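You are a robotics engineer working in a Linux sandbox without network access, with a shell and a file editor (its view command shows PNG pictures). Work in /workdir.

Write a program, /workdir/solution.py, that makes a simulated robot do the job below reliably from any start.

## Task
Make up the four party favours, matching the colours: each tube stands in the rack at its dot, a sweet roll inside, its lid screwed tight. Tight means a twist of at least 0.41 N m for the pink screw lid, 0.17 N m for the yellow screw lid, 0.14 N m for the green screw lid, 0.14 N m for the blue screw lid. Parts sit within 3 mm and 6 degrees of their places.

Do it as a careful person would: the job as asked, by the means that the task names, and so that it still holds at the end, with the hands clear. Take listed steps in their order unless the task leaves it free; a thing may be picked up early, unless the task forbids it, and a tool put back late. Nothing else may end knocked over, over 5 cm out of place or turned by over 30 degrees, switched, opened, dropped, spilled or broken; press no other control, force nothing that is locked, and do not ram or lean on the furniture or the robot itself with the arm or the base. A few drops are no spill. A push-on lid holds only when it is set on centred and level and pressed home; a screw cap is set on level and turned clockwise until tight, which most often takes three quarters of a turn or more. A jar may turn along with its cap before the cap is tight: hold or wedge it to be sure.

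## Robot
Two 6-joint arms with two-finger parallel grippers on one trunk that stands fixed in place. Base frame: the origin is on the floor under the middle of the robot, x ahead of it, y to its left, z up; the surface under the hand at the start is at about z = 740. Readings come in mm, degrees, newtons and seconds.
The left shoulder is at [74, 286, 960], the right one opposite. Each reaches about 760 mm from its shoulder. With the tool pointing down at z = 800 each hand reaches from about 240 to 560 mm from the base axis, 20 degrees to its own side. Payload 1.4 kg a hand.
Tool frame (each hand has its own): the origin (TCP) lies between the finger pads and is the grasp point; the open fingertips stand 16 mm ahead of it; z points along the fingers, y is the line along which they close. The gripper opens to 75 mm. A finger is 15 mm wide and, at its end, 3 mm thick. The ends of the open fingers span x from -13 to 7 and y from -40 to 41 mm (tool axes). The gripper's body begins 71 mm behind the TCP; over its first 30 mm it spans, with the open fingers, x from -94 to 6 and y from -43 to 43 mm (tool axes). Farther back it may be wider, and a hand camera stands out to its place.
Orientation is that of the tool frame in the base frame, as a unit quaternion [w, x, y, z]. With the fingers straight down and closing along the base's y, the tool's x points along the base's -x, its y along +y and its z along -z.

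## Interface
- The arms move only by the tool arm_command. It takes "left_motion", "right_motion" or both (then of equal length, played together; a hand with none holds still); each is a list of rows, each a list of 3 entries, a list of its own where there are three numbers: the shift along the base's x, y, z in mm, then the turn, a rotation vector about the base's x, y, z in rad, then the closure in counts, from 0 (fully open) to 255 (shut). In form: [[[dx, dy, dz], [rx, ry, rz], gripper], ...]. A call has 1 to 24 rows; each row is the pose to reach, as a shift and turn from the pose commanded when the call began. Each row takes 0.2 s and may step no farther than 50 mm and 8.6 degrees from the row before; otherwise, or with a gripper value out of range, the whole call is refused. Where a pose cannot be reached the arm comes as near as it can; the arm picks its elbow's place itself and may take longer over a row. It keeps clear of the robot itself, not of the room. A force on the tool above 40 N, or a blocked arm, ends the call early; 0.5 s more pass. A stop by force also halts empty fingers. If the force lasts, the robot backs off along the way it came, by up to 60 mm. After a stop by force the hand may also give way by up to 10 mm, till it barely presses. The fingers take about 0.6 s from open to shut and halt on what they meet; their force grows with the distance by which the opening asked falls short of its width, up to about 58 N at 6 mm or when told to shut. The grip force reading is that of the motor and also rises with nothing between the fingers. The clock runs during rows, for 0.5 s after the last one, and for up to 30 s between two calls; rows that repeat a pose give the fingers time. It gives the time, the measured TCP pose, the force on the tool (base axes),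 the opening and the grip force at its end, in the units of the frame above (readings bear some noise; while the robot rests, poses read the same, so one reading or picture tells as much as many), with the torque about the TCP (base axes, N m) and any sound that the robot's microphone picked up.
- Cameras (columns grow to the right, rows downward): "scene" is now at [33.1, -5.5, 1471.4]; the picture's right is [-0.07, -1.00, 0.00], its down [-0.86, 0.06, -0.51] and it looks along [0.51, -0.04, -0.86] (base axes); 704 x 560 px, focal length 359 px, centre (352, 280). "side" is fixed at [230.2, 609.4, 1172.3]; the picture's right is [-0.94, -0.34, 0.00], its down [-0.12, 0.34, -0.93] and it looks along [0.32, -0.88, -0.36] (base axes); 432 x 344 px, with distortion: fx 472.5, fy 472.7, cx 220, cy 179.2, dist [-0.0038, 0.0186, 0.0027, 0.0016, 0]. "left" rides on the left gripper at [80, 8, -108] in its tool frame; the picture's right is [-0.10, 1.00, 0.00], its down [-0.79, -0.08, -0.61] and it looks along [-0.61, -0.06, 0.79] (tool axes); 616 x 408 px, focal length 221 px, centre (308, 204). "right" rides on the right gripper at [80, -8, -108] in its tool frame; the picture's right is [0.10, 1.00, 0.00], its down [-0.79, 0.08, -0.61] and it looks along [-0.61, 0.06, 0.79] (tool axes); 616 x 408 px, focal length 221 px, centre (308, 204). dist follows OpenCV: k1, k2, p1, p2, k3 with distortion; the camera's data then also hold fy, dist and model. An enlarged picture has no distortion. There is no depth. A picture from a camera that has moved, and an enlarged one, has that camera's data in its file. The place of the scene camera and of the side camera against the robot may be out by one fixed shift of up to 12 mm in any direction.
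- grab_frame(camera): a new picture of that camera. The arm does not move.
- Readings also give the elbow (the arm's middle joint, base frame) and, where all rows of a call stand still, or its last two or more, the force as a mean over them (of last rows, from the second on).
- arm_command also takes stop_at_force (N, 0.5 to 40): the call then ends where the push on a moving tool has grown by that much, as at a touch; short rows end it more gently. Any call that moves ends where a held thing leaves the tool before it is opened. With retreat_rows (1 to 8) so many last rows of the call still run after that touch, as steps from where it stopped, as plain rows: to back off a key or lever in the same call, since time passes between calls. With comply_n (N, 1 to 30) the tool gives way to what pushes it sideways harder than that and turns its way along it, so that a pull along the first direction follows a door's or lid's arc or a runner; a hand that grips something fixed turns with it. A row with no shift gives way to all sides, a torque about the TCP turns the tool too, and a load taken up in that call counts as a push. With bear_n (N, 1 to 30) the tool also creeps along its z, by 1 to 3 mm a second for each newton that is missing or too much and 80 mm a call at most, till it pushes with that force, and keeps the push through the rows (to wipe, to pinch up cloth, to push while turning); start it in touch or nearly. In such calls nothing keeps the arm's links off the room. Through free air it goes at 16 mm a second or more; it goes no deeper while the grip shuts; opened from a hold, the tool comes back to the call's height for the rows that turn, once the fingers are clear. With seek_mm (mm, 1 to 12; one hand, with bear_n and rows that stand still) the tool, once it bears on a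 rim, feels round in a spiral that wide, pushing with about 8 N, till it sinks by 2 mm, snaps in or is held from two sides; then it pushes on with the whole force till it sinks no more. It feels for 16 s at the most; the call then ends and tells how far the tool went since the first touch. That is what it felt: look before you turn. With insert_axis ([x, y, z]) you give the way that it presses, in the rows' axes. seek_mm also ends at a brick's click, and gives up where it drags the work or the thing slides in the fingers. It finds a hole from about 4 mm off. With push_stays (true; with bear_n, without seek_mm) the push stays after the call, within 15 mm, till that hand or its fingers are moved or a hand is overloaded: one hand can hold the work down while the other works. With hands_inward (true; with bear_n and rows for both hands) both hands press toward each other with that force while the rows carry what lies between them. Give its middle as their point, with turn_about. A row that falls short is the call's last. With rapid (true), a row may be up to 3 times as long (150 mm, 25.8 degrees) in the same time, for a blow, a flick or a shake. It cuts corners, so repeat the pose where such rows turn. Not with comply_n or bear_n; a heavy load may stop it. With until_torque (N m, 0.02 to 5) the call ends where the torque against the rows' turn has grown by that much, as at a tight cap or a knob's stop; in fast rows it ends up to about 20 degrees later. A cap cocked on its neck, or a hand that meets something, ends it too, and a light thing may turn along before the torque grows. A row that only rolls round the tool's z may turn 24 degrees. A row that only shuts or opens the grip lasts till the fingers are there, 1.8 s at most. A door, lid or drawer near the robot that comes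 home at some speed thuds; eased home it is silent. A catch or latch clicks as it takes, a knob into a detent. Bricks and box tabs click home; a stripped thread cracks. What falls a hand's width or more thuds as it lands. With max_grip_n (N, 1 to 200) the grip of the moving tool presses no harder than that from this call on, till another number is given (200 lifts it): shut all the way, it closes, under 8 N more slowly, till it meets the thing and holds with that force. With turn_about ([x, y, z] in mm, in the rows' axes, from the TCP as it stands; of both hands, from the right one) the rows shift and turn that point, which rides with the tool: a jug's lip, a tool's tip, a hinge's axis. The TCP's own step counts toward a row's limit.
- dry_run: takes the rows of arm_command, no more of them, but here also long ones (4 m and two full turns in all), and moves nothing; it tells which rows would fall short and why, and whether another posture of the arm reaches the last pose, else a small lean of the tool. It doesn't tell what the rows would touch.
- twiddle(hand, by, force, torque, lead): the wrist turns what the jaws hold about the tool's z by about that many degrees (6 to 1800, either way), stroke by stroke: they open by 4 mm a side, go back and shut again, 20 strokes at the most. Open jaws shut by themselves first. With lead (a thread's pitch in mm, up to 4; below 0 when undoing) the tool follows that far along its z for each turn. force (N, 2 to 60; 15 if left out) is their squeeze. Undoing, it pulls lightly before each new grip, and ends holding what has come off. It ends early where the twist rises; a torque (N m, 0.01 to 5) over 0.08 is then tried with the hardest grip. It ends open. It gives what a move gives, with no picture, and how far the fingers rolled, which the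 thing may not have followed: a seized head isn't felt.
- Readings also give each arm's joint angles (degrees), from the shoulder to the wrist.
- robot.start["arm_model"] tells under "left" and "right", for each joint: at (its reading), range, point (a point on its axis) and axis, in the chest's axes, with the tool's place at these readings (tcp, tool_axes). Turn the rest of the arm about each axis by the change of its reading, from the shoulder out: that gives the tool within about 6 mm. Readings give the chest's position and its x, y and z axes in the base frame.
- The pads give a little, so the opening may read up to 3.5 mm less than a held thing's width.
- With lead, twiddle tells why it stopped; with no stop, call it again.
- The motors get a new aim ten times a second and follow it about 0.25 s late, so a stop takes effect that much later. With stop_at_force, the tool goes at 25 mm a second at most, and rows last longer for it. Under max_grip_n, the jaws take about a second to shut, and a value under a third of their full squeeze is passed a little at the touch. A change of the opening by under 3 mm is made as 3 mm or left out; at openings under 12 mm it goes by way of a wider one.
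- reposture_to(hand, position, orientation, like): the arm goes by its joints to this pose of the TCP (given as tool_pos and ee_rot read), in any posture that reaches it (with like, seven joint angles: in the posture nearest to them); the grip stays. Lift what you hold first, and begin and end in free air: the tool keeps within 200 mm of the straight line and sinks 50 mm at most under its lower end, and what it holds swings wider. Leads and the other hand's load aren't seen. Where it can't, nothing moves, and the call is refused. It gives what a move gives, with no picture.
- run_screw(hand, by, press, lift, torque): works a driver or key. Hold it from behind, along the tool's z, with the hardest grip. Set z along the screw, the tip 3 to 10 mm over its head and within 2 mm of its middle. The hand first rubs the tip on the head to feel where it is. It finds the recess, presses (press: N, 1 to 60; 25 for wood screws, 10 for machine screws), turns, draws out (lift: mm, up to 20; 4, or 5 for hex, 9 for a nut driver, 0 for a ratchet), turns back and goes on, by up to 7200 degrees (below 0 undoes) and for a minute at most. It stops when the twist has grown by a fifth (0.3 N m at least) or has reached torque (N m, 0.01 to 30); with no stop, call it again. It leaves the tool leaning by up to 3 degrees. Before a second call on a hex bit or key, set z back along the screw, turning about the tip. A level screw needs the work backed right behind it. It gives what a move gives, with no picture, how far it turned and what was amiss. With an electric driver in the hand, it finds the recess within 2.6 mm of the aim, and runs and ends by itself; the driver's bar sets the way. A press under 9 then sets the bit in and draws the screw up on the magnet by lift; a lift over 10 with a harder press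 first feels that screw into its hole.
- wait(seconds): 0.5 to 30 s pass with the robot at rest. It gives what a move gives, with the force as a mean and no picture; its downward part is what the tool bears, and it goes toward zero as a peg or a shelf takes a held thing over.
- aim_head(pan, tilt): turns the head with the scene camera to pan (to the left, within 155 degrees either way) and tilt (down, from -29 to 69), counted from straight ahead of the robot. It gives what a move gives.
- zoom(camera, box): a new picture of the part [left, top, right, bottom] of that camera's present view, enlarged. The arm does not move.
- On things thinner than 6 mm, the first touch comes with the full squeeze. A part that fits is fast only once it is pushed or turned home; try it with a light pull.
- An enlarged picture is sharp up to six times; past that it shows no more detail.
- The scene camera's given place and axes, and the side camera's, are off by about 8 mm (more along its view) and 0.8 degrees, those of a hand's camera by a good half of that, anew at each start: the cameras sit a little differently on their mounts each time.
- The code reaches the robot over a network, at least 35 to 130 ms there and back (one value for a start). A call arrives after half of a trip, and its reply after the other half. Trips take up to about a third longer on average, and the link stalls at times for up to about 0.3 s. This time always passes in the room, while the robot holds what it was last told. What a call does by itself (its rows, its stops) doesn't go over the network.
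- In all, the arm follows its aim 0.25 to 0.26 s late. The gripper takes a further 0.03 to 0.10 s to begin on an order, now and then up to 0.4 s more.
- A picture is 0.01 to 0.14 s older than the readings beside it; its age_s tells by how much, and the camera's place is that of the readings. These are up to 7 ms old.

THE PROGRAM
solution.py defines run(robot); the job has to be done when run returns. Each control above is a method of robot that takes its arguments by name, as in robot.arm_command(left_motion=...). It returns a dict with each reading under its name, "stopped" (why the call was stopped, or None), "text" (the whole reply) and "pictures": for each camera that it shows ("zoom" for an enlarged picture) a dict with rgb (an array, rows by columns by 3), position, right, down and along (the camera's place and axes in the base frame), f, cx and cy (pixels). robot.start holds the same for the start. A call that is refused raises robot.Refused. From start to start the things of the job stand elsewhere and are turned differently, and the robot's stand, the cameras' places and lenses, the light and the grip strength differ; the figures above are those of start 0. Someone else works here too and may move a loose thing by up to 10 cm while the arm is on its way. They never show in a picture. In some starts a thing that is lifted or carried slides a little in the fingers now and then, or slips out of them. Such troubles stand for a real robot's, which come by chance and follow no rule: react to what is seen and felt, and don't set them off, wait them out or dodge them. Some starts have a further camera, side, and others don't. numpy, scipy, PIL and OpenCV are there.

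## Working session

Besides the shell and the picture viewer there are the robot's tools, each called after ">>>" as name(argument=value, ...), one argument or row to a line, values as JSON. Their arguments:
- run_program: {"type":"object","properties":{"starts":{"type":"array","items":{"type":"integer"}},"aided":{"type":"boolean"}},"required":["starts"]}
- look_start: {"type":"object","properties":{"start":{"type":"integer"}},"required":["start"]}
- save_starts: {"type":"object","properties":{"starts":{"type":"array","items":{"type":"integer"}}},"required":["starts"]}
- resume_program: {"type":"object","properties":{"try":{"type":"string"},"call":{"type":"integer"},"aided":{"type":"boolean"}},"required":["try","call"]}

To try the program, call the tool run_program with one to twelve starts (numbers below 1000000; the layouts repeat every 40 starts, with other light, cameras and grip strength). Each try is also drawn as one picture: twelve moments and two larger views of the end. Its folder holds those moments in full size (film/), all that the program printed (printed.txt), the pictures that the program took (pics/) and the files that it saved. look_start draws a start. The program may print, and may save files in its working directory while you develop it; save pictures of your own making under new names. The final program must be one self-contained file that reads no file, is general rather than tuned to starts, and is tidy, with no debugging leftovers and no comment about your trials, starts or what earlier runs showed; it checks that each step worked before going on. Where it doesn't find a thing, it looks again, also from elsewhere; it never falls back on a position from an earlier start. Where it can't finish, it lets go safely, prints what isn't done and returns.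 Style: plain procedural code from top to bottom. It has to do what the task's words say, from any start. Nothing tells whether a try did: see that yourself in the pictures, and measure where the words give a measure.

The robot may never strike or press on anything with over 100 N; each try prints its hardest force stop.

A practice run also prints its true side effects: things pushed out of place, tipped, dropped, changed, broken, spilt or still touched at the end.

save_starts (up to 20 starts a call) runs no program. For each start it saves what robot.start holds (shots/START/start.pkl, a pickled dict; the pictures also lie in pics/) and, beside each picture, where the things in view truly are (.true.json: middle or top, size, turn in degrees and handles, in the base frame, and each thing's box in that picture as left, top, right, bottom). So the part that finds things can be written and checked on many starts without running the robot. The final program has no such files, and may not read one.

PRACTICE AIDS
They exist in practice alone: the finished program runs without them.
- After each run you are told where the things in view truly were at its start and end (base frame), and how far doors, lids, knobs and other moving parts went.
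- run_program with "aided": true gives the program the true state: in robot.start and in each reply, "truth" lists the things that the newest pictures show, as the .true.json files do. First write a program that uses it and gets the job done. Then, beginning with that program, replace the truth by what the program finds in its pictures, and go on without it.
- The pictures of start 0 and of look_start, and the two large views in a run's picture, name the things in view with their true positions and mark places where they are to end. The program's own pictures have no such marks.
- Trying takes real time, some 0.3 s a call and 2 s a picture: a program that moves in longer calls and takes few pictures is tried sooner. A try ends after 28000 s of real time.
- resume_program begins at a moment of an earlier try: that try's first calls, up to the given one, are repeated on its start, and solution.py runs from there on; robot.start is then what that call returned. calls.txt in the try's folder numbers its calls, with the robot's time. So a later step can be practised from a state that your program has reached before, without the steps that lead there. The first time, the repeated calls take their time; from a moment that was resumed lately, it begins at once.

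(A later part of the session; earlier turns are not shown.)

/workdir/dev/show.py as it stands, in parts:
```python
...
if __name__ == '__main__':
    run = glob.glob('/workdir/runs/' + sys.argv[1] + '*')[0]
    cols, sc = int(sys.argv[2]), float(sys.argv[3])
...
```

View /workdir/dev/m.png

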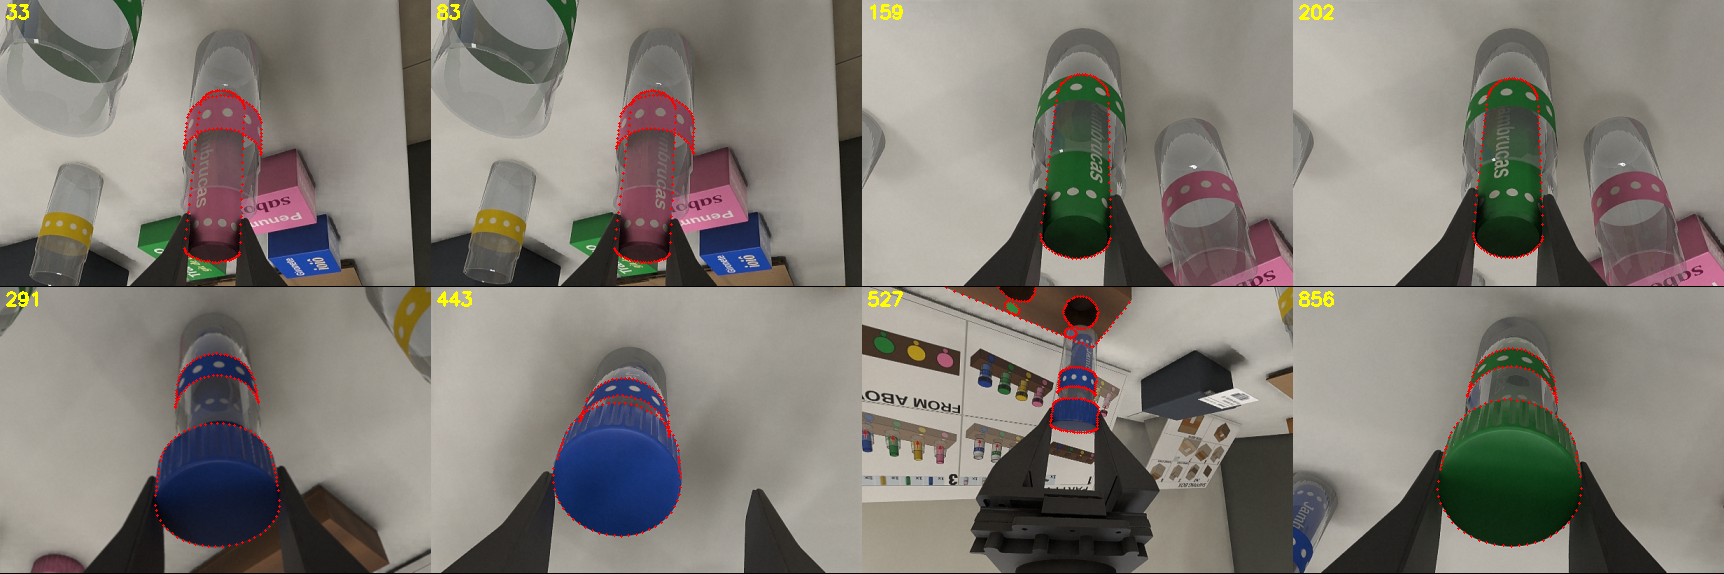

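```bash
cd /workdir && cat > dev/lg.py <<'E'
# lg.py run from to  : compact log between calls
import sys,glob,re
run=glob.glob('/workdir/runs/'+sys.argv[1]+'*')[0]; a,b=int(sys.argv[2]),int(sys.argv[3]); skip=sys.argv[4] if len(sys.argv)>4 else None
n=0; prev=None
for l in open(run+'/log.txt'):
    m=re.search(r'#(\d+)',l)
    if m: n=int(m.group(1))
    if a<=n<=b and not (skip and re.search(skip,l)):
        l=re.sub(r'\s+',' ',l.strip()).replace('[ ','[').replace(' ]',']').replace("'",'')
        print(l[:230])
E
python3 dev/lg.py 015_start0 425 530 'fit.*m0.[89].*q0.[78]XX'
```

```text
#425 585.9 r n17 [250.8 -429.4 1020.6] err [0.8 0.6 0.6] 0.3 j6 -28 F [0.8 1. -0.8] Tz 0.02 -0.01 gap 53.1 0.0
SURVEY #427 drift [5.1 -0.3 0.] [array([0.4, -5.2, 3.7]), array([-0.1, 2.9, 0.9])] rack [594.4 -101.] p:lid[476 -170],roll[607 -297],tube[325 104] y:lid[402 -170],roll[307 -237],tube[476 140] g:roll[511 -261],lid[398 -233],tube[34
true blue lid [435, -72, 829] y-32 t0 | roll [435, -73, 782] y38 t0 | tube [435, -72, 785] y44 t0
STEP blue right room 8 screw
> screw_down
> approach
#428 588.7 r n2 [250.3 -430.4 1021.1] err [-0.5 -1. 0.5] 0.2 j6 -28 F [-0.1 0.4 -0.9] Tz 0.0 0.01 gap 59.2 0.0
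#429 593.9 r n23 [437.9 -153.8 909.5] err [-0.7 -0.5 1.1] 0.1 j6 -73 F [-0.5 -1.2 -0.4] Tz -0.01 0.01 gap 59.2 0.0
#430 595.5 r n5 [435.5 -72. 887.3] err [1.2 0.5 -0.6] 0.2 j6 -82 F [-5. -3.8 -1.4] Tz -0.03 0.01 gap 59.2 0.0
fit #431 blue capped m0.88 q0.73 [433. -71.1 743.5] moved [-1.3 -0. 3.2] lean [2.2 -1.] lid 78.5 lid [435, -72, 829] y-32 t0 | roll [435, -73, 782] y38 t0 | tube [435, -72, 785] y44 t0
#432 596.5 r n2 [436.7 -73.3 865.3] err [0.1 -0.5 0.8] 0.3 j6 -82 F [-2.3 -1. 0.1] Tz -0.01 -0.01 gap 59.2 0.0
> close_in
fit #433 blue capped m0.90 q0.74 [433.9 -70.6 740.6] moved [-0.6 0.6 -2.2] lean [1.8 -1.] lid 79.9 lid [435, -72, 829] y-32 t0 | roll [435, -73, 782] y38 t0 | tube [435, -72, 785] y44 t0
#434 598.6 r n3 [435.8 -71.7 835.4] err [-1.1 0.6 -0.1] 0.3 j6 -82 F [-4.6 -3.4 1.2] Tz 0.03 0.01 gap 59.2 0.1 {stop_at_force: 18}
#435 599.6 r n2 [436.5 -72.3 833.7] err [-0.4 -0. -1.8] 0.2 j6 -83 F [-0.2 0.5 -1.2] Tz 0.0 0.02 gap 59.2 0.0 {stop_at_force: 18}
#436 600.5 r n2 [437.5 -72. 835.7] err [0.6 0.3 0.2] 0.2 j6 -83 F [-1.3 -1. -0.2] Tz 0.0 0.02 gap 59.2 0.0 {stop_at_force: 18}
#437 602.3 r n3 [437.7 -72.3 836.] err [0.2 -0.3 0.3] 0.0 j6 -83 F [0. -0.2 -0.8] Tz 0.01 -0.03 gap 40.0 37.4 {max_grip_n: 40}
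#438 607.2 r n22 [433.5 -73. 833.6] err [-4.2 -0.7 -2.4] 0.9 j6 81 F [2.2 -1.6 16.1] Tz 0.01 0.04 gap 40.0 37.3 {bear_n: 15}
#439 609.2 r n2 [433.8 -72.8 836.6] err [0.3 0.2 3.] 0.1 j6 81 F [-1.3 0.1 -0.4] Tz 0.03 0.0 gap 58.9 0.0
#440 610.4 r n3 [440.4 -71.6 852.8] err [3.5 0.7 -14.7] 0.9 j6 81 F [0.8 -0.5 -1.9] Tz 0.01 0.02 gap 58.9 0.1
#441 615.5 r n23 [439.2 -71.7 859.] err [0.9 0.3 1.1] 0.4 j6 -15 F [-1. -0.7 -0.2] Tz 0.01 0.04 gap 58.9 0.0
#442 619.5 r n17 [435.8 -73. 860.9] err [-1.1 -0.7 -0.6] 0.4 j6 -83 F [2.7 2.7 0.] Tz 0.01 0.01 gap 58.9 0.0
> close_in
fit #443 blue capped m0.84 q0.79 [440.6 -63.2 740.7] moved [-1.5 -0.1 -0.9] lean [1.8 -0.9] lid 78.5 lid [444, -66, 828] y150 t0 | roll [443, -67, 782] y27 t0 | tube [444, -66, 785] y31 t0
fit #443 blue capped m0.89 q0.78 [440.6 -63.2 740.6] moved [-0. 0. -0.1] lean [1.8 -0.9] lid 78.6 lid [444, -66, 828] y150 t0 | roll [443, -67, 782] y27 t0 | tube [444, -66, 785] y31 t0
TROUBLE #443 the blue capped is moving
blue: the blue capped is moving; looking again
> recover
#444 620.6 r n2 [435.8 -73. 860.9] err [0. 0. 0.] 0.0 j6 -83 F [2.3 1.5 0.4] Tz -0.04 0.04 gap 58.9 0.1
#445 621.7 r n3 [436.2 -72. 900.3] err [0.4 1. -0.6] 0.3 j6 -83 F [2.8 2.6 -1.2] Tz 0.0 0.01 gap 58.9 0.1
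#446 626.9 r n23 [289.5 -414.1 1007.1] err [1. -0.1 1.5] 0.5 j6 -35 F [2.6 -1.1 0.2] Tz 0.0 -0.01 gap 58.9 0.0
#447 628.4 r n5 [249.9 -430.7 1019.6] err [-0.1 -0.7 -0.4] 0.3 j6 -28 F [1.5 0.1 0.2] Tz 0.05 0.03 gap 58.9 0.1
SURVEY #449 drift [5.2 0.3 0.] [array([0.4, -5.8, 3.7]), array([-0.1, 2.3, 1.])] rack [594.5 -100.3] p:lid[476 -170],roll[607 -296],tube[325 105] y:lid[402 -170],roll[307 -236],tube[476 141] g:roll[511 -260],lid[398 -233],tube[340
true blue lid [444, -66, 828] y150 t0 | roll [443, -67, 782] y27 t0 | tube [444, -66, 785] y31 t0
STEP blue right room 8 screw
> screw_down
> approach
#450 630.9 r n2 [249.9 -430.7 1019.6] err [0. 0. 0.] 0.0 j6 -28 F [0.5 0. 1.3] Tz -0.03 0.0 gap 58.9 0.1
#451 636.0 r n23 [446.4 -132.2 904.6] err [-0.7 -0. 0.8] 0.5 j6 -75 F [-2.1 -1.3 -0.2] Tz 0.0 0.0 gap 58.9 0.0
#452 637.6 r n5 [442.3 -66.5 887.8] err [-0.3 0.5 -0.2] 0.1 j6 -82 F [-3. -1.8 0.] Tz -0.06 0.02 gap 58.9 0.1
fit #453 blue capped m0.88 q0.73 [441.2 -65. 743.3] moved [-0.2 0.1 2.3] lean [2.1 -1.3] lid 77.1 lid [444, -66, 828] y150 t0 | roll [443, -67, 782] y27 t0 | tube [444, -66, 785] y31 t0
#454 638.6 r n2 [445. -67. 865.6] err [0.3 0.1 1.2] 0.3 j6 -83 F [-4.4 -2.6 0.1] Tz 0.0 0.01 gap 58.9 0.1
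> close_in
fit #455 blue capped m0.90 q0.76 [441.6 -65.4 740.8] moved [-0.1 0.5 -1.8] lean [2. -1.] lid 78.3 lid [444, -66, 828] y150 t0 | roll [443, -67, 782] y27 t0 | tube [444, -66, 785] y31 t0
#456 640.7 r n3 [444.5 -67.8 835.3] err [-0.4 -0.7 -0.5] 0.0 j6 -83 F [0.2 -0.1 0.] Tz -0.04 0.04 gap 58.9 0.1 {stop_at_force: 18}
#457 642.5 r n3 [443.9 -66.8 835.] err [-0.6 1. -0.3] 0.4 j6 -83 F [-2.2 -2. 0.4] Tz 0.0 -0.01 gap 40.0 38.6 {max_grip_n: 40}
#458 647.4 r n22 [443.1 -66.5 832.3] err [-0.8 0.3 -2.7] 0.8 j6 81 F [3. -1.9 17.] Tz 0.04 0.02 gap 40.0 38.7 {bear_n: 15}
#459 648.5 r n2 [443.3 -67.1 825.2] err [0.2 -0.6 -7.1] 0.4 j6 81 F [0.1 -1.1 2.3] Tz 0.04 0.01 gap 59.2 0.0
#460 649.7 r n3 [446.1 -66.2 864.2] err [1.2 0.9 -3.6] 0.3 j6 81 F [3. 1.5 0.2] Tz 0.02 0.0 gap 59.2 0.1
#461 654.8 r n23 [444.8 -68.2 862.2] err [-0.6 -1.5 -0.6] 0.5 j6 -15 F [3. 1. 0.] Tz -0.01 0.02 gap 59.2 0.0
#462 658.8 r n17 [445.2 -66.8 861.8] err [0.3 0.3 0.] 0.4 j6 -83 F [2.6 1.4 0.3] Tz -0.02 -0.01 gap 59.2 0.1
> close_in
fit #463 blue capped m0.89 q0.72 [440.9 -63.5 740.5] moved [-0.4 1.4 -1.] lean [1.8 -0.9] lid 77.3 lid [444, -66, 826] y-26 t0 | roll [442, -67, 782] y7 t0 | tube [444, -66, 785] y12 t0
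#464 660.7 r n2 [444.8 -65.1 837.6] err [0.9 -0.2 2.1] 0.2 j6 -83 F [1.1 -0.7 1.4] Tz 0.03 0.0 gap 59.2 0.1 {stop_at_force: 18}
#465 661.7 r n2 [442.9 -65.7 833.8] err [-1. -0.8 -1.7] 0.2 j6 -83 F [2.4 1.4 -1.1] Tz 0.02 0.01 gap 59.2 0.0 {stop_at_force: 18}
#466 662.6 r n2 [444.9 -63.6 836.4] err [1. 1.3 0.9] 0.4 j6 -83 F [-1.3 -2.5 -0.1] Tz 0.01 -0.02 gap 59.2 0.0 {stop_at_force: 18}
#467 663.6 r n2 [444.2 -64.5 835.3] err [0.3 0.4 -0.2] 0.1 j6 -83 F [-0.1 -0.2 0.6] Tz -0.02 0.04 gap 59.2 0.0 {stop_at_force: 18}
#468 665.3 r n3 [443.5 -65. 835.1] err [-0.7 -0.5 -0.2] 0.1 j6 -83 F [-1.7 -1.6 0.5] Tz 0.03 0.02 gap 40.3 38.5 {max_grip_n: 40}
#469 670.3 r n22 [442. -65.3 831.2] err [-1.5 -0.3 -3.9] 0.7 j6 81 F [-1.2 -2.8 14.8] Tz 0.04 -0.01 gap 40.3 38.7 {bear_n: 15}
#470 671.4 r n2 [442.3 -64.9 823.2] err [0.3 0.4 -8.] 0.5 j6 81 F [0.7 0.3 1.7] Tz 0.0 0.01 gap 59.4 0.1
#471 672.6 r n3 [443.3 -64.2 864.1] err [-0.7 0.7 -3.3] 0.0 j6 81 F [-0.2 -0.5 -0.9] Tz 0.0 0.01 gap 59.4 0.1
#472 677.7 r n23 [444.9 -65.7 863.4] err [1.2 -1.1 0.9] 0.4 j6 -15 F [1.7 0.1 1.3] Tz 0.01 -0.02 gap 59.4 0.1
#473 681.7 r n17 [443.8 -64.6 861.] err [-0.2 0.3 -0.4] 0.2 j6 -82 F [-0.1 -1.4 -1.] Tz 0.02 0.02 gap 59.4 0.1
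> close_in
fit #474 blue capped m0.89 q0.71 [439.9 -63.7 741.2] moved [-0. 0.3 0.6] lean [2. -1.] lid 75.9 lid [443, -66, 825] y158 t0 | roll [441, -66, 782] y-17 t0 | tube [443, -66, 785] y-13 t0
#475 683.5 r n2 [443.2 -64.5 838.5] err [-0. 0.8 2.4] 0.3 j6 -83 F [-0.7 0.3 1.1] Tz -0.04 0.03 gap 59.4 0.1 {stop_at_force: 18}
#476 684.5 r n2 [443.4 -65.8 835.8] err [0.2 -0.5 -0.3] 0.5 j6 -83 F [-2.1 -0.4 0.2] Tz -0.02 0.03 gap 59.4 0.1 {stop_at_force: 18}
#477 686.2 r n3 [442.9 -65.4 835.6] err [-0.5 0.4 -0.2] 0.2 j6 -83 F [1.1 0.9 2.1] Tz -0.03 -0.02 gap 40.0 38.3 {max_grip_n: 40}
#478 691.4 r n22 [439.3 -59.1 834.7] err [-3.6 6.3 -0.9] 2.5 j6 81 F [1.8 -0.7 17.1] Tz 0.03 0.04 gap 40.0 38.9 {bear_n: 15}
fit #479 blue capped m0.82 q0.64 [431.7 -52.2 742.1] moved [-1.4 1.8 6.8] lean [3.8 -3.] lid 74.7 lid [440, -56, 825] y-18 t4 | roll [439, -52, 783] y-148 t4 | tube [438, -54, 786] y-144 t4
fit #479 blue capped m0.87 q0.67 [431.7 -52.2 742.] moved [0. -0. -0.2] lean [3.8 -3.1] lid 74.8 lid [440, -56, 825] y-18 t4 | roll [439, -52, 783] y-148 t4 | tube [438, -54, 786] y-144 t4
> lift
#480 693.2 r n5 [442.3 -65. 852.5] err [3. -5.9 -14.2] 2.2 j6 81 F [0.8 -0.3 -1.4] Tz 0.02 0.0 gap 40.0 38.7
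fit #481 blue capped m0.88 q0.64 [435.8 -61.6 758.9] moved [0.1 -0.2 -0.6] lean [3.3 -1.] lid 75.2 lid [443, -63, 840] y-18 t2 | roll [443, -61, 797] y-148 t2 | tube [442, -62, 800] y-144 t2
#482 696.9 r n15 [392. -128.3 952.3] err [1.3 -0.6 0.4] 0.5 j6 17 F [0.9 -0.4 -1.] Tz -0.02 0.01 gap 40.0 38.4
> hold_from_side
#483 698.0 l n2 [249.4 430.3 1019.4] err [-0.4 0. -0.3] 0.2 j6 -29 F [2.1 1.1 1.6] Tz 0.01 -0.02 gap 62.3 0.0
#484 701.7 l n16 [248.2 56.7 1000.5] err [0.1 0. 0.5] 0.2 j6 0 F [0.9 0.2 0.2] Tz -0.03 0.0 gap 62.3 0.1
#485 704.7 l n12 [344.4 -71. 883.3] err [0. 0.4 -0.2] 0.6 j6 0 F [-1.5 0.7 1.9] Tz -0.03 -0.04 gap 62.3 0.0
fit #486 blue capped m0.53 q0.63 [384.7 -127.4 867.2] moved [1.1 -2.9 0.4] lean [5.1 3.4] lid 76.7 lid [391, -127, 940] y45 t2 | roll [389, -125, 898] y-85 t2 | tube [390, -127, 901] y-81 t2
fit #486 blue capped m0.59 q0.61 [384.7 -127.6 867.3] moved [0. -0.1 0.1] lean [5.1 3.5] lid 76.7 lid [391, -127, 940] y45 t2 | roll [389, -125, 898] y-85 t2 | tube [390, -127, 901] y-81 t2
#487 706.4 l n5 [367.9 -101.3 890.8] err [0.4 -0.7 1.3] 0.7 j6 5 F [-2. 1. 1.] Tz 0.03 -0.02 gap 62.3 0.0
#488 707.3 l n2 [367. -100.7 888.1] err [-0.5 -0.1 -1.4] 0.3 j6 6 F [-0.9 0.7 0.6] Tz 0.0 0.03 gap 62.3 0.1
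#489 708.3 l n2 [367.2 -100.8 889.9] err [-0.3 -0.2 0.4] 0.2 j6 6 F [1.2 -1.1 -1.7] Tz 0.0 -0.01 gap 62.3 0.1
fit #490 blue capped m0.52 q0.64 [383.6 -128.2 867.4] moved [-0.4 -0.3 0.2] lean [5. 3.2] lid 76.7 lid [391, -127, 940] y45 t2 | roll [389, -125, 898] y-85 t2 | tube [390, -127, 901] y-81 t2
#491 710.0 l n5 [384.1 -125.3 888.6] err [-0. 0.1 1.1] 0.2 j6 5 F [-1.1 1.3 -0.2] Tz 0.0 -0.02 gap 62.3 0.1
#492 710.9 l n2 [383.9 -125.2 886.4] err [-0.2 0.2 -1.1] 0.4 j6 5 F [-0.3 1.5 0.8] Tz -0.01 -0.01 gap 62.3 0.0
#493 711.8 l n2 [384.7 -125.1 887.3] err [0.6 0.3 -0.2] 0.2 j6 5 F [-1. 2. 1.3] Tz -0.04 -0.02 gap 62.3 0.0
#494 713.2 l n3 [384.4 -126. 887.7] err [-0.3 -0.9 0.4] 0.3 j6 5 F [-1.3 2.7 0.9] Tz -0.08 0.0 gap 32.2 58.1 {max_grip_n: 200}
> tighten
#495 714.3 r n3 [392.8 -128.4 953.2] err [0. -0.2 0.3] 0.2 j6 17 F [-2.9 -1.7 -2.] Tz 0.01 -0.05 gap 40.0 58.0 {max_grip_n: 200}
#496 715.5 r n3 [392.7 -128.9 952.6] err [-0.1 -0.5 -0.6] 1.1 j6 21 F [0.3 -0.4 -0.6] Tz 0.14 -0.07 gap 40.0 58.2
#497 716.6 r n3 [392.7 -128.9 953.] err [-0.1 -0.5 -0.2] 0.5 j6 26 F [2.9 0.9 0.3] Tz 0.19 -0.13 gap 40.0 57.8
#498 717.8 r n3 [392.2 -129.7 953.] err [-0.6 -1.3 -0.2] 0.5 j6 31 F [-6.7 -2.4 -4.1] Tz 0.3 -0.26 gap 40.0 58.2
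#499 718.9 r n3 [393. -129.2 953.] err [0.2 -0.8 -0.2] 0.3 j6 37 F [1.7 1.8 -0.3] Tz 0.27 -0.2 gap 40.0 58.0
#500 720.1 r n3 [390. -131.8 953.] err [-2.8 -3.4 -0.2] 3.4 j6 39 F [-0.3 1. -1.3] Tz 0.82 -0.7 gap 40.0 57.6
> release_side
#501 721.2 l n2 [383.8 -126.4 887.7] err [3.1 2.1 -0.2] 1.3 j6 6 F [0.8 -0.7 0.2] Tz -0.08 0.02 gap 62.1 0.1
#502 722.5 l n4 [343.7 -68.8 890.2] err [1. 1.2 -2.5] 0.5 j6 6 F [0.3 -1.5 -1.7] Tz 0.04 0.01 gap 62.1 0.0
#503 725.5 l n12 [247.9 59.8 1002.3] err [-0.4 0.4 2.3] 0.7 j6 -2 F [-0.3 1.3 -1.7] Tz -0.03 0.05 gap 62.1 0.1
#504 729.2 l n16 [250.5 429.3 1019.4] err [0.5 -0.7 -0.6] 0.3 j6 -29 F [1.3 -1. 1.] Tz 0.0 0.01 gap 62.1 0.0
> stand_on_table
#505 731.4 r n8 [445.1 -65.1 868.3] err [0.1 2.2 0.8] 0.6 j6 49 F [-2.4 -2.4 -0.9] Tz 0.05 -0.01 gap 40.0 57.7
fit #506 blue capped m0.88 q0.64 [443.5 -63.1 774.6] moved [-0.1 -0.1 0.5] lean [-0.2 -0.7] lid 75.0 lid [445, -63, 856] y15 t1 | roll [446, -62, 814] y-92 t1 | tube [446, -63, 817] y-88 t1
#507 732.5 r n2 [445.7 -66.6 856.4] err [0.6 0.5 1.4] 0.4 j6 49 F [0.1 0.7 0.5] Tz 0.01 -0.03 gap 40.0 58.2
> lower_till_touch
#508 734.7 r n14 [445.4 -66.4 837.1] err [-0.3 0.2 20.7] 0.0 j6 49 F [-3.4 -1. 0.3] Tz 0.0 0.03 gap 40.0 57.4 {stop_at_force: 6} stopped in row 8 (right hand): the force on the tool changed by as much as was asked; the commanded p
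#509 736.2 r n5 [445.6 -66.5 836.] err [0.2 -0.1 2.9] 0.0 j6 49 F [-1.8 -1.3 5.1] Tz 0.0 0.02 gap 40.0 57.7
#510 737.6 r n4 [445.3 -66.1 836.6] err [-0.3 0.4 -2.4] 0.0 j6 49 F [1.5 0.7 2.] Tz 0.01 -0.01 gap 40.0 58.0
> let_go
#511 738.7 r n2 [445.8 -67.2 836.1] err [0.5 -1.1 -0.5] 0.2 j6 49 F [4.1 2.8 0.1] Tz -0.05 0.0 gap 55.1 0.1
#512 740.3 r n5 [445.6 -67.2 875.8] err [-0.2 -0. -2.4] 0.2 j6 49 F [-0.7 0.4 -1.4] Tz 0.02 0.01 gap 55.1 0.1
#513 744.4 r n18 [250.8 -430.3 1022.] err [0.8 -0.3 2.] 0.5 j6 -28 F [1.9 0. 0.7] Tz 0.0 0.0 gap 55.1 0.1
SURVEY #515 drift [5.2 0.9 0.] [array([0.3, -6.4, 3.7]), array([-0.1, 1.7, 1.1])] rack [594.5 -99.7] p:lid[476 -169],roll[607 -296],tube[325 105] y:lid[402 -169],roll[307 -235],tube[476 141] g:roll[511 -260],lid[398 -232],tube[340
true blue lid [447, -65, 824] y15 t0 | roll [447, -63, 782] y-92 t0 | tube [447, -65, 785] y-88 t0
STEP blue right room 71 capped -> rack [593.1 -0.8 748.] tilt 40
> approach
#516 746.9 r n2 [250.9 -430.3 1021.9] err [0.1 0. -0.1] 0.0 j6 -28 F [0.3 0.5 0.7] Tz 0.03 -0.01 gap 59.2 0.1
#517 751.0 r n18 [440.4 -68.3 889.3] err [-1.8 0.2 -0.2] 0.4 j6 -4 F [-0.7 -0.6 -0.2] Tz -0.01 0.03 gap 59.2 0.0
fit #518 blue capped m0.72 q0.84 [448.8 -67.4 738.9] moved [1.2 0.4 -0.4] lean [-0.2 0.5] lid 75.5 lid [447, -65, 824] y15 t0 | roll [447, -63, 782] y-92 t0 | tube [447, -65, 785] y-88 t0
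#519 752.3 r n3 [444.5 -68.9 862.1] err [0.2 0.7 1.6] 0.2 j6 -4 F [0.3 0. 0.2] Tz -0.02 0.0 gap 59.2 0.0
> close_in
fit #520 blue capped m0.72 q0.81 [449.3 -68.2 738.5] moved [0.5 -0.4 -0.4] lean [-0.2 0.9] lid 75.6 lid [447, -65, 824] y15 t0 | roll [447, -63, 782] y-92 t0 | tube [447, -65, 785] y-88 t0
#521 754.4 r n3 [445.1 -70.8 831.1] err [0.3 -1. -0.5] 0.4 j6 -4 F [-0.5 0.4 -0.1] Tz -0.02 0.01 gap 59.2 0.0 {stop_at_force: 18}
#522 756.4 r n3 [445.2 -70.3 831.] err [0.1 0.5 -0.1] 0.4 j6 -5 F [-0.4 -0.1 1.9] Tz 0.05 0.01 gap 40.0 38.9 {max_grip_n: 40}
> lift
#523 757.7 r n4 [444.6 -70.8 849.6] err [-0.6 -0.5 -3.4] 0.4 j6 -5 F [-0.1 0.1 -2.2] Tz -0.01 0.0 gap 40.0 38.6
fit #524 blue capped m0.66 q0.71 [448.1 -68.8 757.2] moved [0.3 -0.2 0.1] lean [0.5 0.7] lid 75.5 lid [447, -66, 842] y15 t1 | roll [446, -64, 800] y-93 t1 | tube [447, -66, 803] y-88 t1
> bring_over
#525 759.2 r n4 [445.3 -70.2 890.3] err [0.7 0.6 0.7] 0.1 j6 -5 F [0.5 0.3 -0.9] Tz 0.01 -0.01 gap 40.0 38.8
#526 761.8 r n10 [589.3 -2.2 894.6] err [-1.1 0.4 1.4] 0.5 j6 4 F [-4.5 -3. -2.1] Tz 0.01 0.01 gap 40.0 39.1
fit #527 blue capped m0.67 q0.69 [594.9 0. 802.7] moved [-0.4 -0.1 0.5] lean [-1.1 -0.4] lid 75.8 lid [592, 3, 887] y4 t1 | roll [591, 6, 844] y-104 t1 | tube [592, 4, 847] y-100 t1
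fit #527 brown rack m0.03 q0.66 [601.2 -101.6 741.5] moved [2.8 0.1 -2.4] lean [0.3 1.5]
TROUBLE #527 the brown rack isnt where it was
blue: the brown rack isnt where it was; looking again
> recover
#528 762.9 r n2 [588.7 -3. 912.7] err [-0.6 -0.8 -1.9] 0.1 j6 4 F [-1.1 -0.9 -0.4] Tz 0.0 -0.01 gap 40.0 38.5
> stand_on_table
#529 765.6 r n11 [445.4 -69.2 861.4] err [0.6 -0.7 0.6] 0.3 j6 5 F [2. 1.4 -0.6] Tz 0.02 0.01 gap 40.0 38.9
fit #530 blue capped m0.66 q0.69 [448.4 -68.4 770.] moved [-0.7 -0.4 0.6] lean [0.1 0.2] lid 75.6 lid [449, -66, 854] y3 t1 | roll [448, -64, 812] y-105 t1 | tube [449, -66, 815] y-100 t1
```

```bash
cd /workdir && for r in 015_start0 015_start2; do awk '/> tighten/{f=1} /> release_side/{f=0; print "--"} f' runs/$r/log.txt | sed -E 's/ +/ /g' | cut -c1-190; grep -E "true (pink|blue).*82[3-7]\]" runs/$r/log.txt | uniq | head -4;  done; awk '/> hold_from_side/{f=1} /> tighten/{f=0} f' runs/015_start[02]/log.txt | grep fit | sed -E 's/ +/ /g'| cut -c1-200 | uniq -w12
```

```text
 > tighten
 #495 714.3 r n3 [ 392.8 -128.4 953.2] err [ 0. -0.2 0.3] 0.2 j6 17 F [-2.9 -1.7 -2. ] Tz 0.01 -0.05 gap 40.0 58.0 {'max_grip_n': 200} 
 #496 715.5 r n3 [ 392.7 -128.9 952.6] err [-0.1 -0.5 -0.6] 1.1 j6 21 F [ 0.3 -0.4 -0.6] Tz 0.14 -0.07 gap 40.0 58.2 
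 #497 716.6 r n3 [ 392.7 -128.9 953. ] err [-0.1 -0.5 -0.2] 0.5 j6 26 F [2.9 0.9 0.3] Tz 0.19 -0.13 gap 40.0 57.8 
 #498 717.8 r n3 [ 392.2 -129.7 953. ] err [-0.6 -1.3 -0.2] 0.5 j6 31 F [-6.7 -2.4 -4.1] Tz 0.3 -0.26 gap 40.0 58.2 
 #499 718.9 r n3 [ 393. -129.2 953. ] err [ 0.2 -0.8 -0.2] 0.3 j6 37 F [ 1.7 1.8 -0.3] Tz 0.27 -0.2 gap 40.0 58.0 
 #500 720.1 r n3 [ 390. -131.8 953. ] err [-2.8 -3.4 -0.2] 3.4 j6 39 F [-0.3 1. -1.3] Tz 0.82 -0.7 gap 40.0 57.6 
--
 > tighten
 #678 989.1 l n3 [327.3 108.1 976. ] err [ 0.5 0.8 -0.1] 0.2 j6 103 F [ 0. 0.3 -0.7] Tz -0.02 0.03 gap 39.7 58.0 {'max_grip_n': 200} 
 #679 990.3 l n3 [327.7 108. 976.4] err [ 0.4 -0.1 0.4] 0.4 j6 97 F [-3.1 1.1 -1.8] Tz 0.02 -0.04 gap 39.7 57.7 
 #680 991.4 l n3 [327.7 108.2 975.8] err [ 0.4 0.1 -0.2] 0.3 j6 91 F [-3.6 -0.2 -2.4] Tz 0.04 -0.03 gap 39.7 57.2 
 #681 992.6 l n3 [328. 106.9 976.5] err [ 0.7 -1.2 0.5] 0.6 j6 86 F [-2.4 0.5 -3.7] Tz 0.15 -0.05 gap 39.7 57.7 
 #682 993.7 l n3 [327.9 107. 976.2] err [ 0.6 -1.1 0.2] 1.4 j6 81 F [-0.5 -1.3 -0.4] Tz 0.3 -0.25 gap 39.7 58.3 
 #683 994.9 l n3 [328.8 105.6 976.5] err [ 1.5 -2.5 0.5] 0.9 j6 76 F [ 3.5 -2.4 0.9] Tz 0.43 -0.42 gap 39.7 57.8 
 #684 996.0 l n3 [328.5 105.5 976.2] err [ 1.2 -2.6 0.2] 1.1 j6 71 F [-2.7 1.1 -1.2] Tz 0.57 -0.46 gap 39.7 58.0 
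 #685 997.2 l n3 [328. 106.1 976.7] err [ 0.7 -2. 0.7] 1.2 j6 67 F [-1.4 -1.3 -2.2] Tz 0.69 -0.58 gap 39.7 57.8 
--
   true blue lid [447, -65, 824] y15 t0 | roll [447, -63, 782] y-92 t0 | tube [447, -65, 785] y-88 t0
   true blue lid [452, -62, 824] y3 t0 | roll [452, -60, 782] y-105 t0 | tube [452, -62, 785] y-100 t0
   true blue lid [457, -60, 824] y-9 t0 | roll [457, -57, 782] y-117 t0 | tube [457, -60, 785] y-112 t0
   true pink lid [326, 104, 824] y0 t0 | roll [324, 105, 782] y38 t0 | tube [326, 104, 785] y-92 t0
 > tighten
 #153 217.8 l n3 [402.5 143.6 954.9] err [-0.2 -0.4 0.5] 0.0 j6 110 F [-2.5 1.1 -2.4] Tz 0.0 -0.01 gap 40.0 51.4 {'max_grip_n': 200} 
 #154 219.0 l n3 [402.8 143.2 955.6] err [ 0.3 -0.4 0.7] 0.8 j6 105 F [-2. 0.4 -1.8] Tz 0.08 0.03 gap 40.0 51.2 
 #155 220.2 l n3 [402.7 144.2 954.3] err [ 0.2 0.6 -0.6] 0.3 j6 98 F [-3.7 0.3 -2.1] Tz 0.04 -0.05 gap 40.0 51.6 
 #156 221.4 l n3 [402.5 144. 954.3] err [ 0. 0.4 -0.6] 0.4 j6 92 F [-3.2 1.2 -2. ] Tz 0.04 -0.04 gap 40.0 50.6 
 #157 222.5 l n3 [402.9 142.9 955.2] err [ 0.4 -0.7 0.3] 0.2 j6 86 F [-2.8 1.1 -0.9] Tz 0.05 -0.05 gap 40.0 50.6 
 #158 223.7 l n3 [402.7 143.2 955. ] err [ 0.2 -0.4 0.1] 0.2 j6 80 F [-1.6 1.5 -1.2] Tz 0.05 0.0 gap 40.0 50.8 
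 #159 224.9 l n3 [402.6 143.7 955.1] err [0.1 0.1 0.2] 0.2 j6 74 F [-1.9 0.5 -0.8] Tz 0.0 -0.01 gap 40.0 50.6 
 #160 226.1 l n3 [402.7 143.4 955.2] err [ 0.2 -0.2 0.3] 0.2 j6 69 F [-2. 1.4 -1.7] Tz 0.08 -0.05 gap 40.0 51.0 
 #161 227.3 l n3 [402.5 143.3 954.3] err [ 0. -0.3 -0.6] 0.1 j6 63 F [-3. 3.3 -1.1] Tz 0.05 -0.03 gap 40.0 50.9 
 #162 228.5 l n3 [402.7 143.5 954.8] err [ 0.2 -0.1 -0.1] 0.5 j6 58 F [ 4.2 -1. 0.6] Tz 0.13 -0.11 gap 40.0 50.9 
 #163 229.7 l n3 [403.8 142.7 954.4] err [ 1.3 -0.9 -0.5] 1.1 j6 53 F [ 2.9 -1.5 1. ] Tz 0.25 -0.2 gap 40.0 50.9 
 #164 231.1 l n3 [404.4 142.7 955.1] err [ 1.9 -0.9 0.2] 0.8 j6 48 F [ 4.3 -2.1 0.7] Tz 0.46 -0.39 gap 40.0 50.5 
 #165 232.2 l n3 [403.4 143.2 955.4] err [ 0.9 -0.4 0.5] 1.4 j6 44 F [ 7. -1.7 0.6] Tz 0.55 -0.55 gap 40.0 51.1 
 #166 233.4 l n3 [404.8 141.9 955.2] err [ 2.3 -1.7 0.3] 0.8 j6 39 F [-2.4 1.3 -2. ] Tz 0.65 -0.56 gap 39.6 50.7 
 #167 234.6 l n3 [403.4 142.7 954.2] err [ 0.9 -0.9 -0.7] 0.6 j6 34 F [-0.8 0.6 -1.2] Tz 0.76 -0.69 gap 39.6 50.9 
--
   true pink lid [406, 82, 824] y-38 t0 | roll [408, 84, 782] y-27 t0 | tube [406, 82, 785] y161 t0
   true pink lid [408, 77, 824] y-26 t0 | roll [410, 79, 782] y-14 t0 | tube [408, 77, 785] y173 t0
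   true pink lid [408, 73, 824] y-14 t0 | roll [409, 75, 782] y-2 t0 | tube [408, 73, 785] y-175 t0
   true pink lid [411, 66, 824] y-2 t0 | roll [412, 68, 782] y10 t0 | tube [411, 66, 785] y-163 t0
 fit #486 blue capped m0.53 q0.63 [ 384.7 -127.4 867.2] moved [ 1.1 -2.9 0.4] lean [5.1 3.4] lid 76.7 lid [391, -127, 940] y45 t2 | roll [389, -125, 898] y-85 t2 | tube [390, -127, 901] y-81 t2
 fit #490 blue capped m0.52 q0.64 [ 383.6 -128.2 867.4] moved [-0.4 -0.3 0.2] lean [5. 3.2] lid 76.7 lid [391, -127, 940] y45 t2 | roll [389, -125, 898] y-85 t2 | tube [390, -127, 901] y-81 t2
 fit #671 pink capped m0.54 q0.71 [324.1 98.3 876.3] moved [-1.1 -4.2 -5.2] lean [-1. 5.6] lid 75.9 lid [324, 107, 966] y41 t3 | roll [321, 105, 923] y46 t3 | tube [324, 104, 926] y-85 t3
 fit #675 pink capped m0.64 q0.74 [326.5 99.7 878.1] moved [1.4 1.8 0.9] lean [-1.6 4.9] lid 75.7 lid [324, 107, 966] y41 t3 | roll [321, 105, 923] y46 t3 | tube [324, 104, 926] y-85 t3
 fit #144 pink capped m0.69 q0.70 [400.6 143.2 860.4] moved [ 0. 0.1 -0.9] lean [ 1.3 -1.9] lid 76.4 lid [404, 145, 943] y45 t1 | roll [406, 146, 900] y-20 t1 | tube [404, 145, 902] y168 t1
 fit #149 pink capped m0.71 q0.64 [401.7 144.6 860.8] moved [0.3 0.8 0.4] lean [ 0.4 -2.6] lid 75.4 lid [404, 145, 943] y45 t1 | roll [406, 146, 900] y-20 t1 | tube [404, 145, 903] y168 t1
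```

```bash
cd /workdir && python3 dev/lg.py 015_start0 54 61 | cut -c1-260; echo; python3 dev/lg.py 015_start0 222 227; echo;  python3 dev/lg.py 015_start0 1042 1044 | head -8; echo; python3 dev/lg.py 015_start6 279 284; echo; python3 dev/lg.py 015_start0 105 109; grep -E "#(109|743) " runs/015_start0/log.txt | cut -c120-
```

```text
#54 81.7 r n16 [603.2 -283.1 871.9] err [-0.1 -0. 1.2] 0.3 j6 1 F [-7.7 -0.4 -0.6] Tz 0.0 -0.04 gap 39.4 0.1
fit #55 pink roll m0.87 q0.97 [605.4 -280.2 740.4] moved [-0.8 -0.4 1.4] lean [-0.5 0.8] lid [478, -166, 749] y-42 t0 | roll [607, -277, 778] y120 t0 | tube [327, 106, 785] y101 t0
#56 83.0 r n3 [599.8 -279.8 842.9] err [-0.9 -0.6 0.5] 0.4 j6 1 F [-1. -1.2 0.2] Tz 0.0 -0.03 gap 39.4 0.1
> close_in
fit #57 pink roll m0.87 q0.92 [605.6 -278.4 740.6] moved [0.1 -0.3 0.4] lean [-1. 0.6] lid [478, -166, 749] y-42 t0 | roll [607, -277, 778] y120 t0 | tube [327, 106, 785] y101 t0
#58 84.9 r n2 [600. -278.1 817.] err [-0.3 -0.4 0.5] 0.4 j6 2 F [-2.1 -1.2 0.8] Tz 0.02 0.0 gap 39.4 0.0 {stop_at_force: 18}
#59 87.2 r n3 [600.3 -278.4 816.5] err [0.3 -0.3 -0.5] 0.2 j6 2 F [-3.5 0.4 0.5] Tz 0.01 0.06 gap 20.3 11.8 {max_grip_n: 15}
> lift
TROUBLE #60 it slipped out of the fingers
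#60 89.3 r n4 [600.1 -278.4 836.1] err [-0.2 0. -2.4] 0.2 j6 2 F [0.8 0.2 1.1] Tz 0.0 0.0 gap 0.0 44.5 stopped in row 4 (right hand): the held thing left the tool; the commanded pose is now the measured one
pink: it slipped out of the fingers; looking again
> recover
#61 90.7 r n2 [600.1 -278.5 836.3] err [0. -0.1 0.2] 0.0 j6 2 F [0.4 0.5 -0.3] Tz -0.01 -0.01 gap 40.0 0.0

#222 305.5 r n2 [511.1 -255.3 816.6] err [0.9 0.4 -1.1] 0.2 j6 5 F [-3.6 -0.8 0.] Tz -0.01 -0.01 gap 39.4 0.0 {stop_at_force: 18}
#223 306.4 r n2 [509.1 -255.7 816.5] err [-1.1 0. -1.2] 0.4 j6 5 F [2.5 -0.2 -0.4] Tz 0.02 0.03 gap 39.4 0.1 {stop_at_force: 18}
#224 307.4 r n2 [511. -256. 818.5] err [0.8 -0.3 0.8] 0.3 j6 5 F [-0.4 0.6 -0.1] Tz -0.01 -0.03 gap 39.4 0.1 {stop_at_force: 18}
#225 309.9 r n3 [510.8 -255.3 818.6] err [-0.2 0.7 0.1] 0.2 j6 5 F [0.3 0.1 -0.1] Tz 0.0 0.02 gap 20.3 11.6 {max_grip_n: 15}
> lift
TROUBLE #226 it slipped out of the fingers
#226 311.4 r n4 [510.1 -255.8 839.2] err [-0.7 -0.5 -1.4] 0.3 j6 5 F [-2.3 -0.6 -1.9] Tz 0.0 -0.01 gap 9.3 0.1 stopped in row 4 (right hand): the held thing left the tool; the commanded pose is now the measured one
green: it slipped out of the fingers; looking again
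> recover
#227 312.6 r n2 [510.1 -255.6 839.] err [0. 0.2 -0.2] 0.0 j6 5 F [-0.4 0.7 0.4] Tz 0.02 -0.03 gap 40.0 0.0

#1042 1478.1 r n2 [340.8 35.2 882.8] err [0. -0.4 -0.5] 0.1 j6 34 F [-0.8 -0.5 -0.5] Tz 0.04 0.03 gap 40.0 28.2
> stand_on_table
#1043 1482.5 r n19 [383.5 -257.6 853.7] err [-0.7 -1.5 0.8] 0.2 j6 -3 F [2.4 0.6 -0.1] Tz 0.04 0.01 gap 40.0 28.4
#1044 1484.0 r n5 [384.5 -255.5 793.7] err [0.3 0.6 0.8] 0.1 j6 -3 F [-0.2 -0.2 0.] Tz 0.0 -0.04 gap 20.6 0.0 stopped in row 5 (right hand): the held thing left the tool; the commanded pose is now the measured one
TROUBLE #1044 the right hand was stopped: stopped in row 5 (right hand): the held thing left the tool; the commanded pose is now the measured one
Traceback (most recent call last):
File "solution.py", line 1211, in run
transfer(robot, world, plan)

fit #279 green roll m0.86 q0.76 [550.5 -64.5 744.1] moved [-1.8 -0.7 1.5] lean [-0.7 -1.1] lid [458, -271, 749] y-114 t0 | roll [546, -69, 778] y-146 t0 | tube [411, 115, 785] y-50 t0
#280 368.1 r n2 [544.9 -65.7 819.3] err [-1. 1.9 -0.6] 0.2 j6 1 F [-0.6 0.7 0.7] Tz 0.03 0.01 gap 39.1 0.1 {stop_at_force: 18}
#281 369.1 r n2 [546.8 -67.3 820.3] err [0.9 0.3 0.4] 0.2 j6 1 F [-2. -1.2 -0.1] Tz 0.01 0.0 gap 39.1 0.0 {stop_at_force: 18}
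#282 371.6 r n3 [546.2 -67.8 819.3] err [-0.6 -0.5 -1.] 0.2 j6 1 F [0.7 0.1 0.5] Tz 0.03 0.04 gap 20.4 11.3 {max_grip_n: 15}
> lift
TROUBLE #283 it slipped out of the fingers
#283 373.8 r n4 [544.5 -66.5 842.3] err [-1.7 1.3 1.] 0.2 j6 1 F [-3.3 -1.9 -0.4] Tz -0.02 0.0 gap 0.4 0.1 stopped in row 4 (right hand): the held thing left the tool; the commanded pose is now the measured one
green: it slipped out of the fingers; looking again
> recover
#284 374.9 r n2 [544.6 -66.4 842.5] err [0.1 0.1 0.2] 0.1 j6 1 F [-0.2 -0.4 0.7] Tz -0.01 -0.01 gap 40.3 0.0

fit #105 yellow roll m0.81 q0.88 [308.3 -234.5 739.4] moved [-0.5 0.4 -0.4] lean [-1.4 1.] lid [404, -166, 749] y-87 t0 | roll [310, -232, 778] y10 t0 | tube [477, 143, 785] y129 t0
#106 159.7 r n2 [301.6 -234.8 838.3] err [0.2 -0.5 23.9] 0.5 j6 3 F [-0.8 -0.8 1.6] Tz 0.0 -0.02 gap 39.1 0.0 {stop_at_force: 18} right hand out of reach, approached as far as the arm can: row 1 (row 1: the arm would meet the robo
#107 160.5 r n2 [301.5 -234.8 838.2] err [0.1 -0.5 23.8] 0.5 j6 3 F [0.5 -1.3 0.9] Tz 0.0 0.02 gap 39.1 0.1 {stop_at_force: 18} right hand out of reach, approached as far as the arm can: row 1 (row 1: the arm would meet the robots
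#108 161.2 r n2 [301.5 -234.8 838.2] err [0.1 -0.5 23.8] 0.5 j6 3 F [0.1 -0.9 1.] Tz -0.02 0.02 gap 39.1 0.0 {stop_at_force: 18} right hand out of reach, approached as far as the arm can: row 1 (row 1: the arm would meet the robot
#109 161.9 r n2 [301.5 -234.8 838.2] err [0.1 -0.5 23.8] 0.5 j6 3 F [-0.4 -1.3 1.1] Tz 0.01 0.0 gap 39.1 0.2 {stop_at_force: 18} right hand out of reach, approached as far as the arm can: row 1 (row 1: the arm would meet the robot
TROUBLE #109 the right hand fell short
yellow: the right hand fell short; looking again
> recover
op_at_force': 18}  right hand out of reach, approached as far as the arm can: row 1 (row 1: the arm would meet the robot's body; short by 24.0 mm and 0.0 degrees)

p_at_force': 18}  right hand out of reach, approached as far as the arm can: row 1 (row 1: the arm would meet the robot's body; short by 23.0 mm and 1.0 degrees)
```

```bash
cd /workdir && python3 dev/lg.py 015_start2 196 240 | grep -E "fit.*rack|both|STEP|>" | cut -c1-150 | head -24; grep -E "both|>" runs/015_start2/log.txt | tail -1 >/dev/null; C=$(python3 dev/lg.py 015_start2 196 240 | grep -E "fit.*rack" | awk '{print $2}' | tr -d '#' | uniq | head -6); python3 dev/show.py 015_start2 3 0.9 $C
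```

```text
fit #196 brown rack m0.60 q0.85 [624.1 12.5 736.6] moved [1.6 4.7 -1.6] lean [1.3 -0.7]
both: [-2.5 -4.6 28.7]
> line_up
fit #200 brown rack m0.78 q0.72 [624.9 12.2 737.2] moved [0.3 -0.2 0.6] lean [0.5 -0.4]
both: [0.6 -0.8 9.8]
> line_up
fit #205 brown rack m0.78 q0.63 [624.2 8.9 736.5] moved [-0.6 -3.2 -0.7] lean [0.6 -0.3]
both: [-2.7 0.1 4.2]
fit #210 brown rack m0.77 q0.65 [624. 9.4 737.1] moved [-0.3 0.3 0.5] lean [0.4 -0.5]
both: [0.6 0.8 2.5]
fit #213 brown rack m0.78 q0.69 [623.9 9.3 737.7] moved [-0.1 -0.1 0.6] lean [0.5 -0.6]
both: [-0.1 0.5 1.9]
> sink
fit #215 brown rack m0.77 q0.69 [623.7 8.9 736.7] moved [-0.2 -0.4 -0.9] lean [0.5 -0.5]
both: [-1.3 -2.3 -2.6]
fit #217 brown rack m0.76 q0.51 [627.2 5.2 734.7] moved [2.9 -3.4 -2.] lean [-0.5 -0.1]
both: [-4.3 -4. 7.6]
> line_up
fit #222 brown rack m0.77 q0.71 [622.9 9.9 736.6] moved [-3.6 4.4 1.9] lean [0.7 -0.7]
both: [5.5 6.6 1.5]
fit #227 brown rack m0.77 q0.56 [626.7 9.7 735.3] moved [3.5 0. -1.3] lean [0.1 -0.3]
both: [-0.3 -3. 4.8]
fit #229 brown rack m0.79 q0.58 [627.1 10.4 734.8] moved [0.4 0.6 -0.5] lean [0.1 -0.5]
both: [1.1 -0.1 3.7]
```

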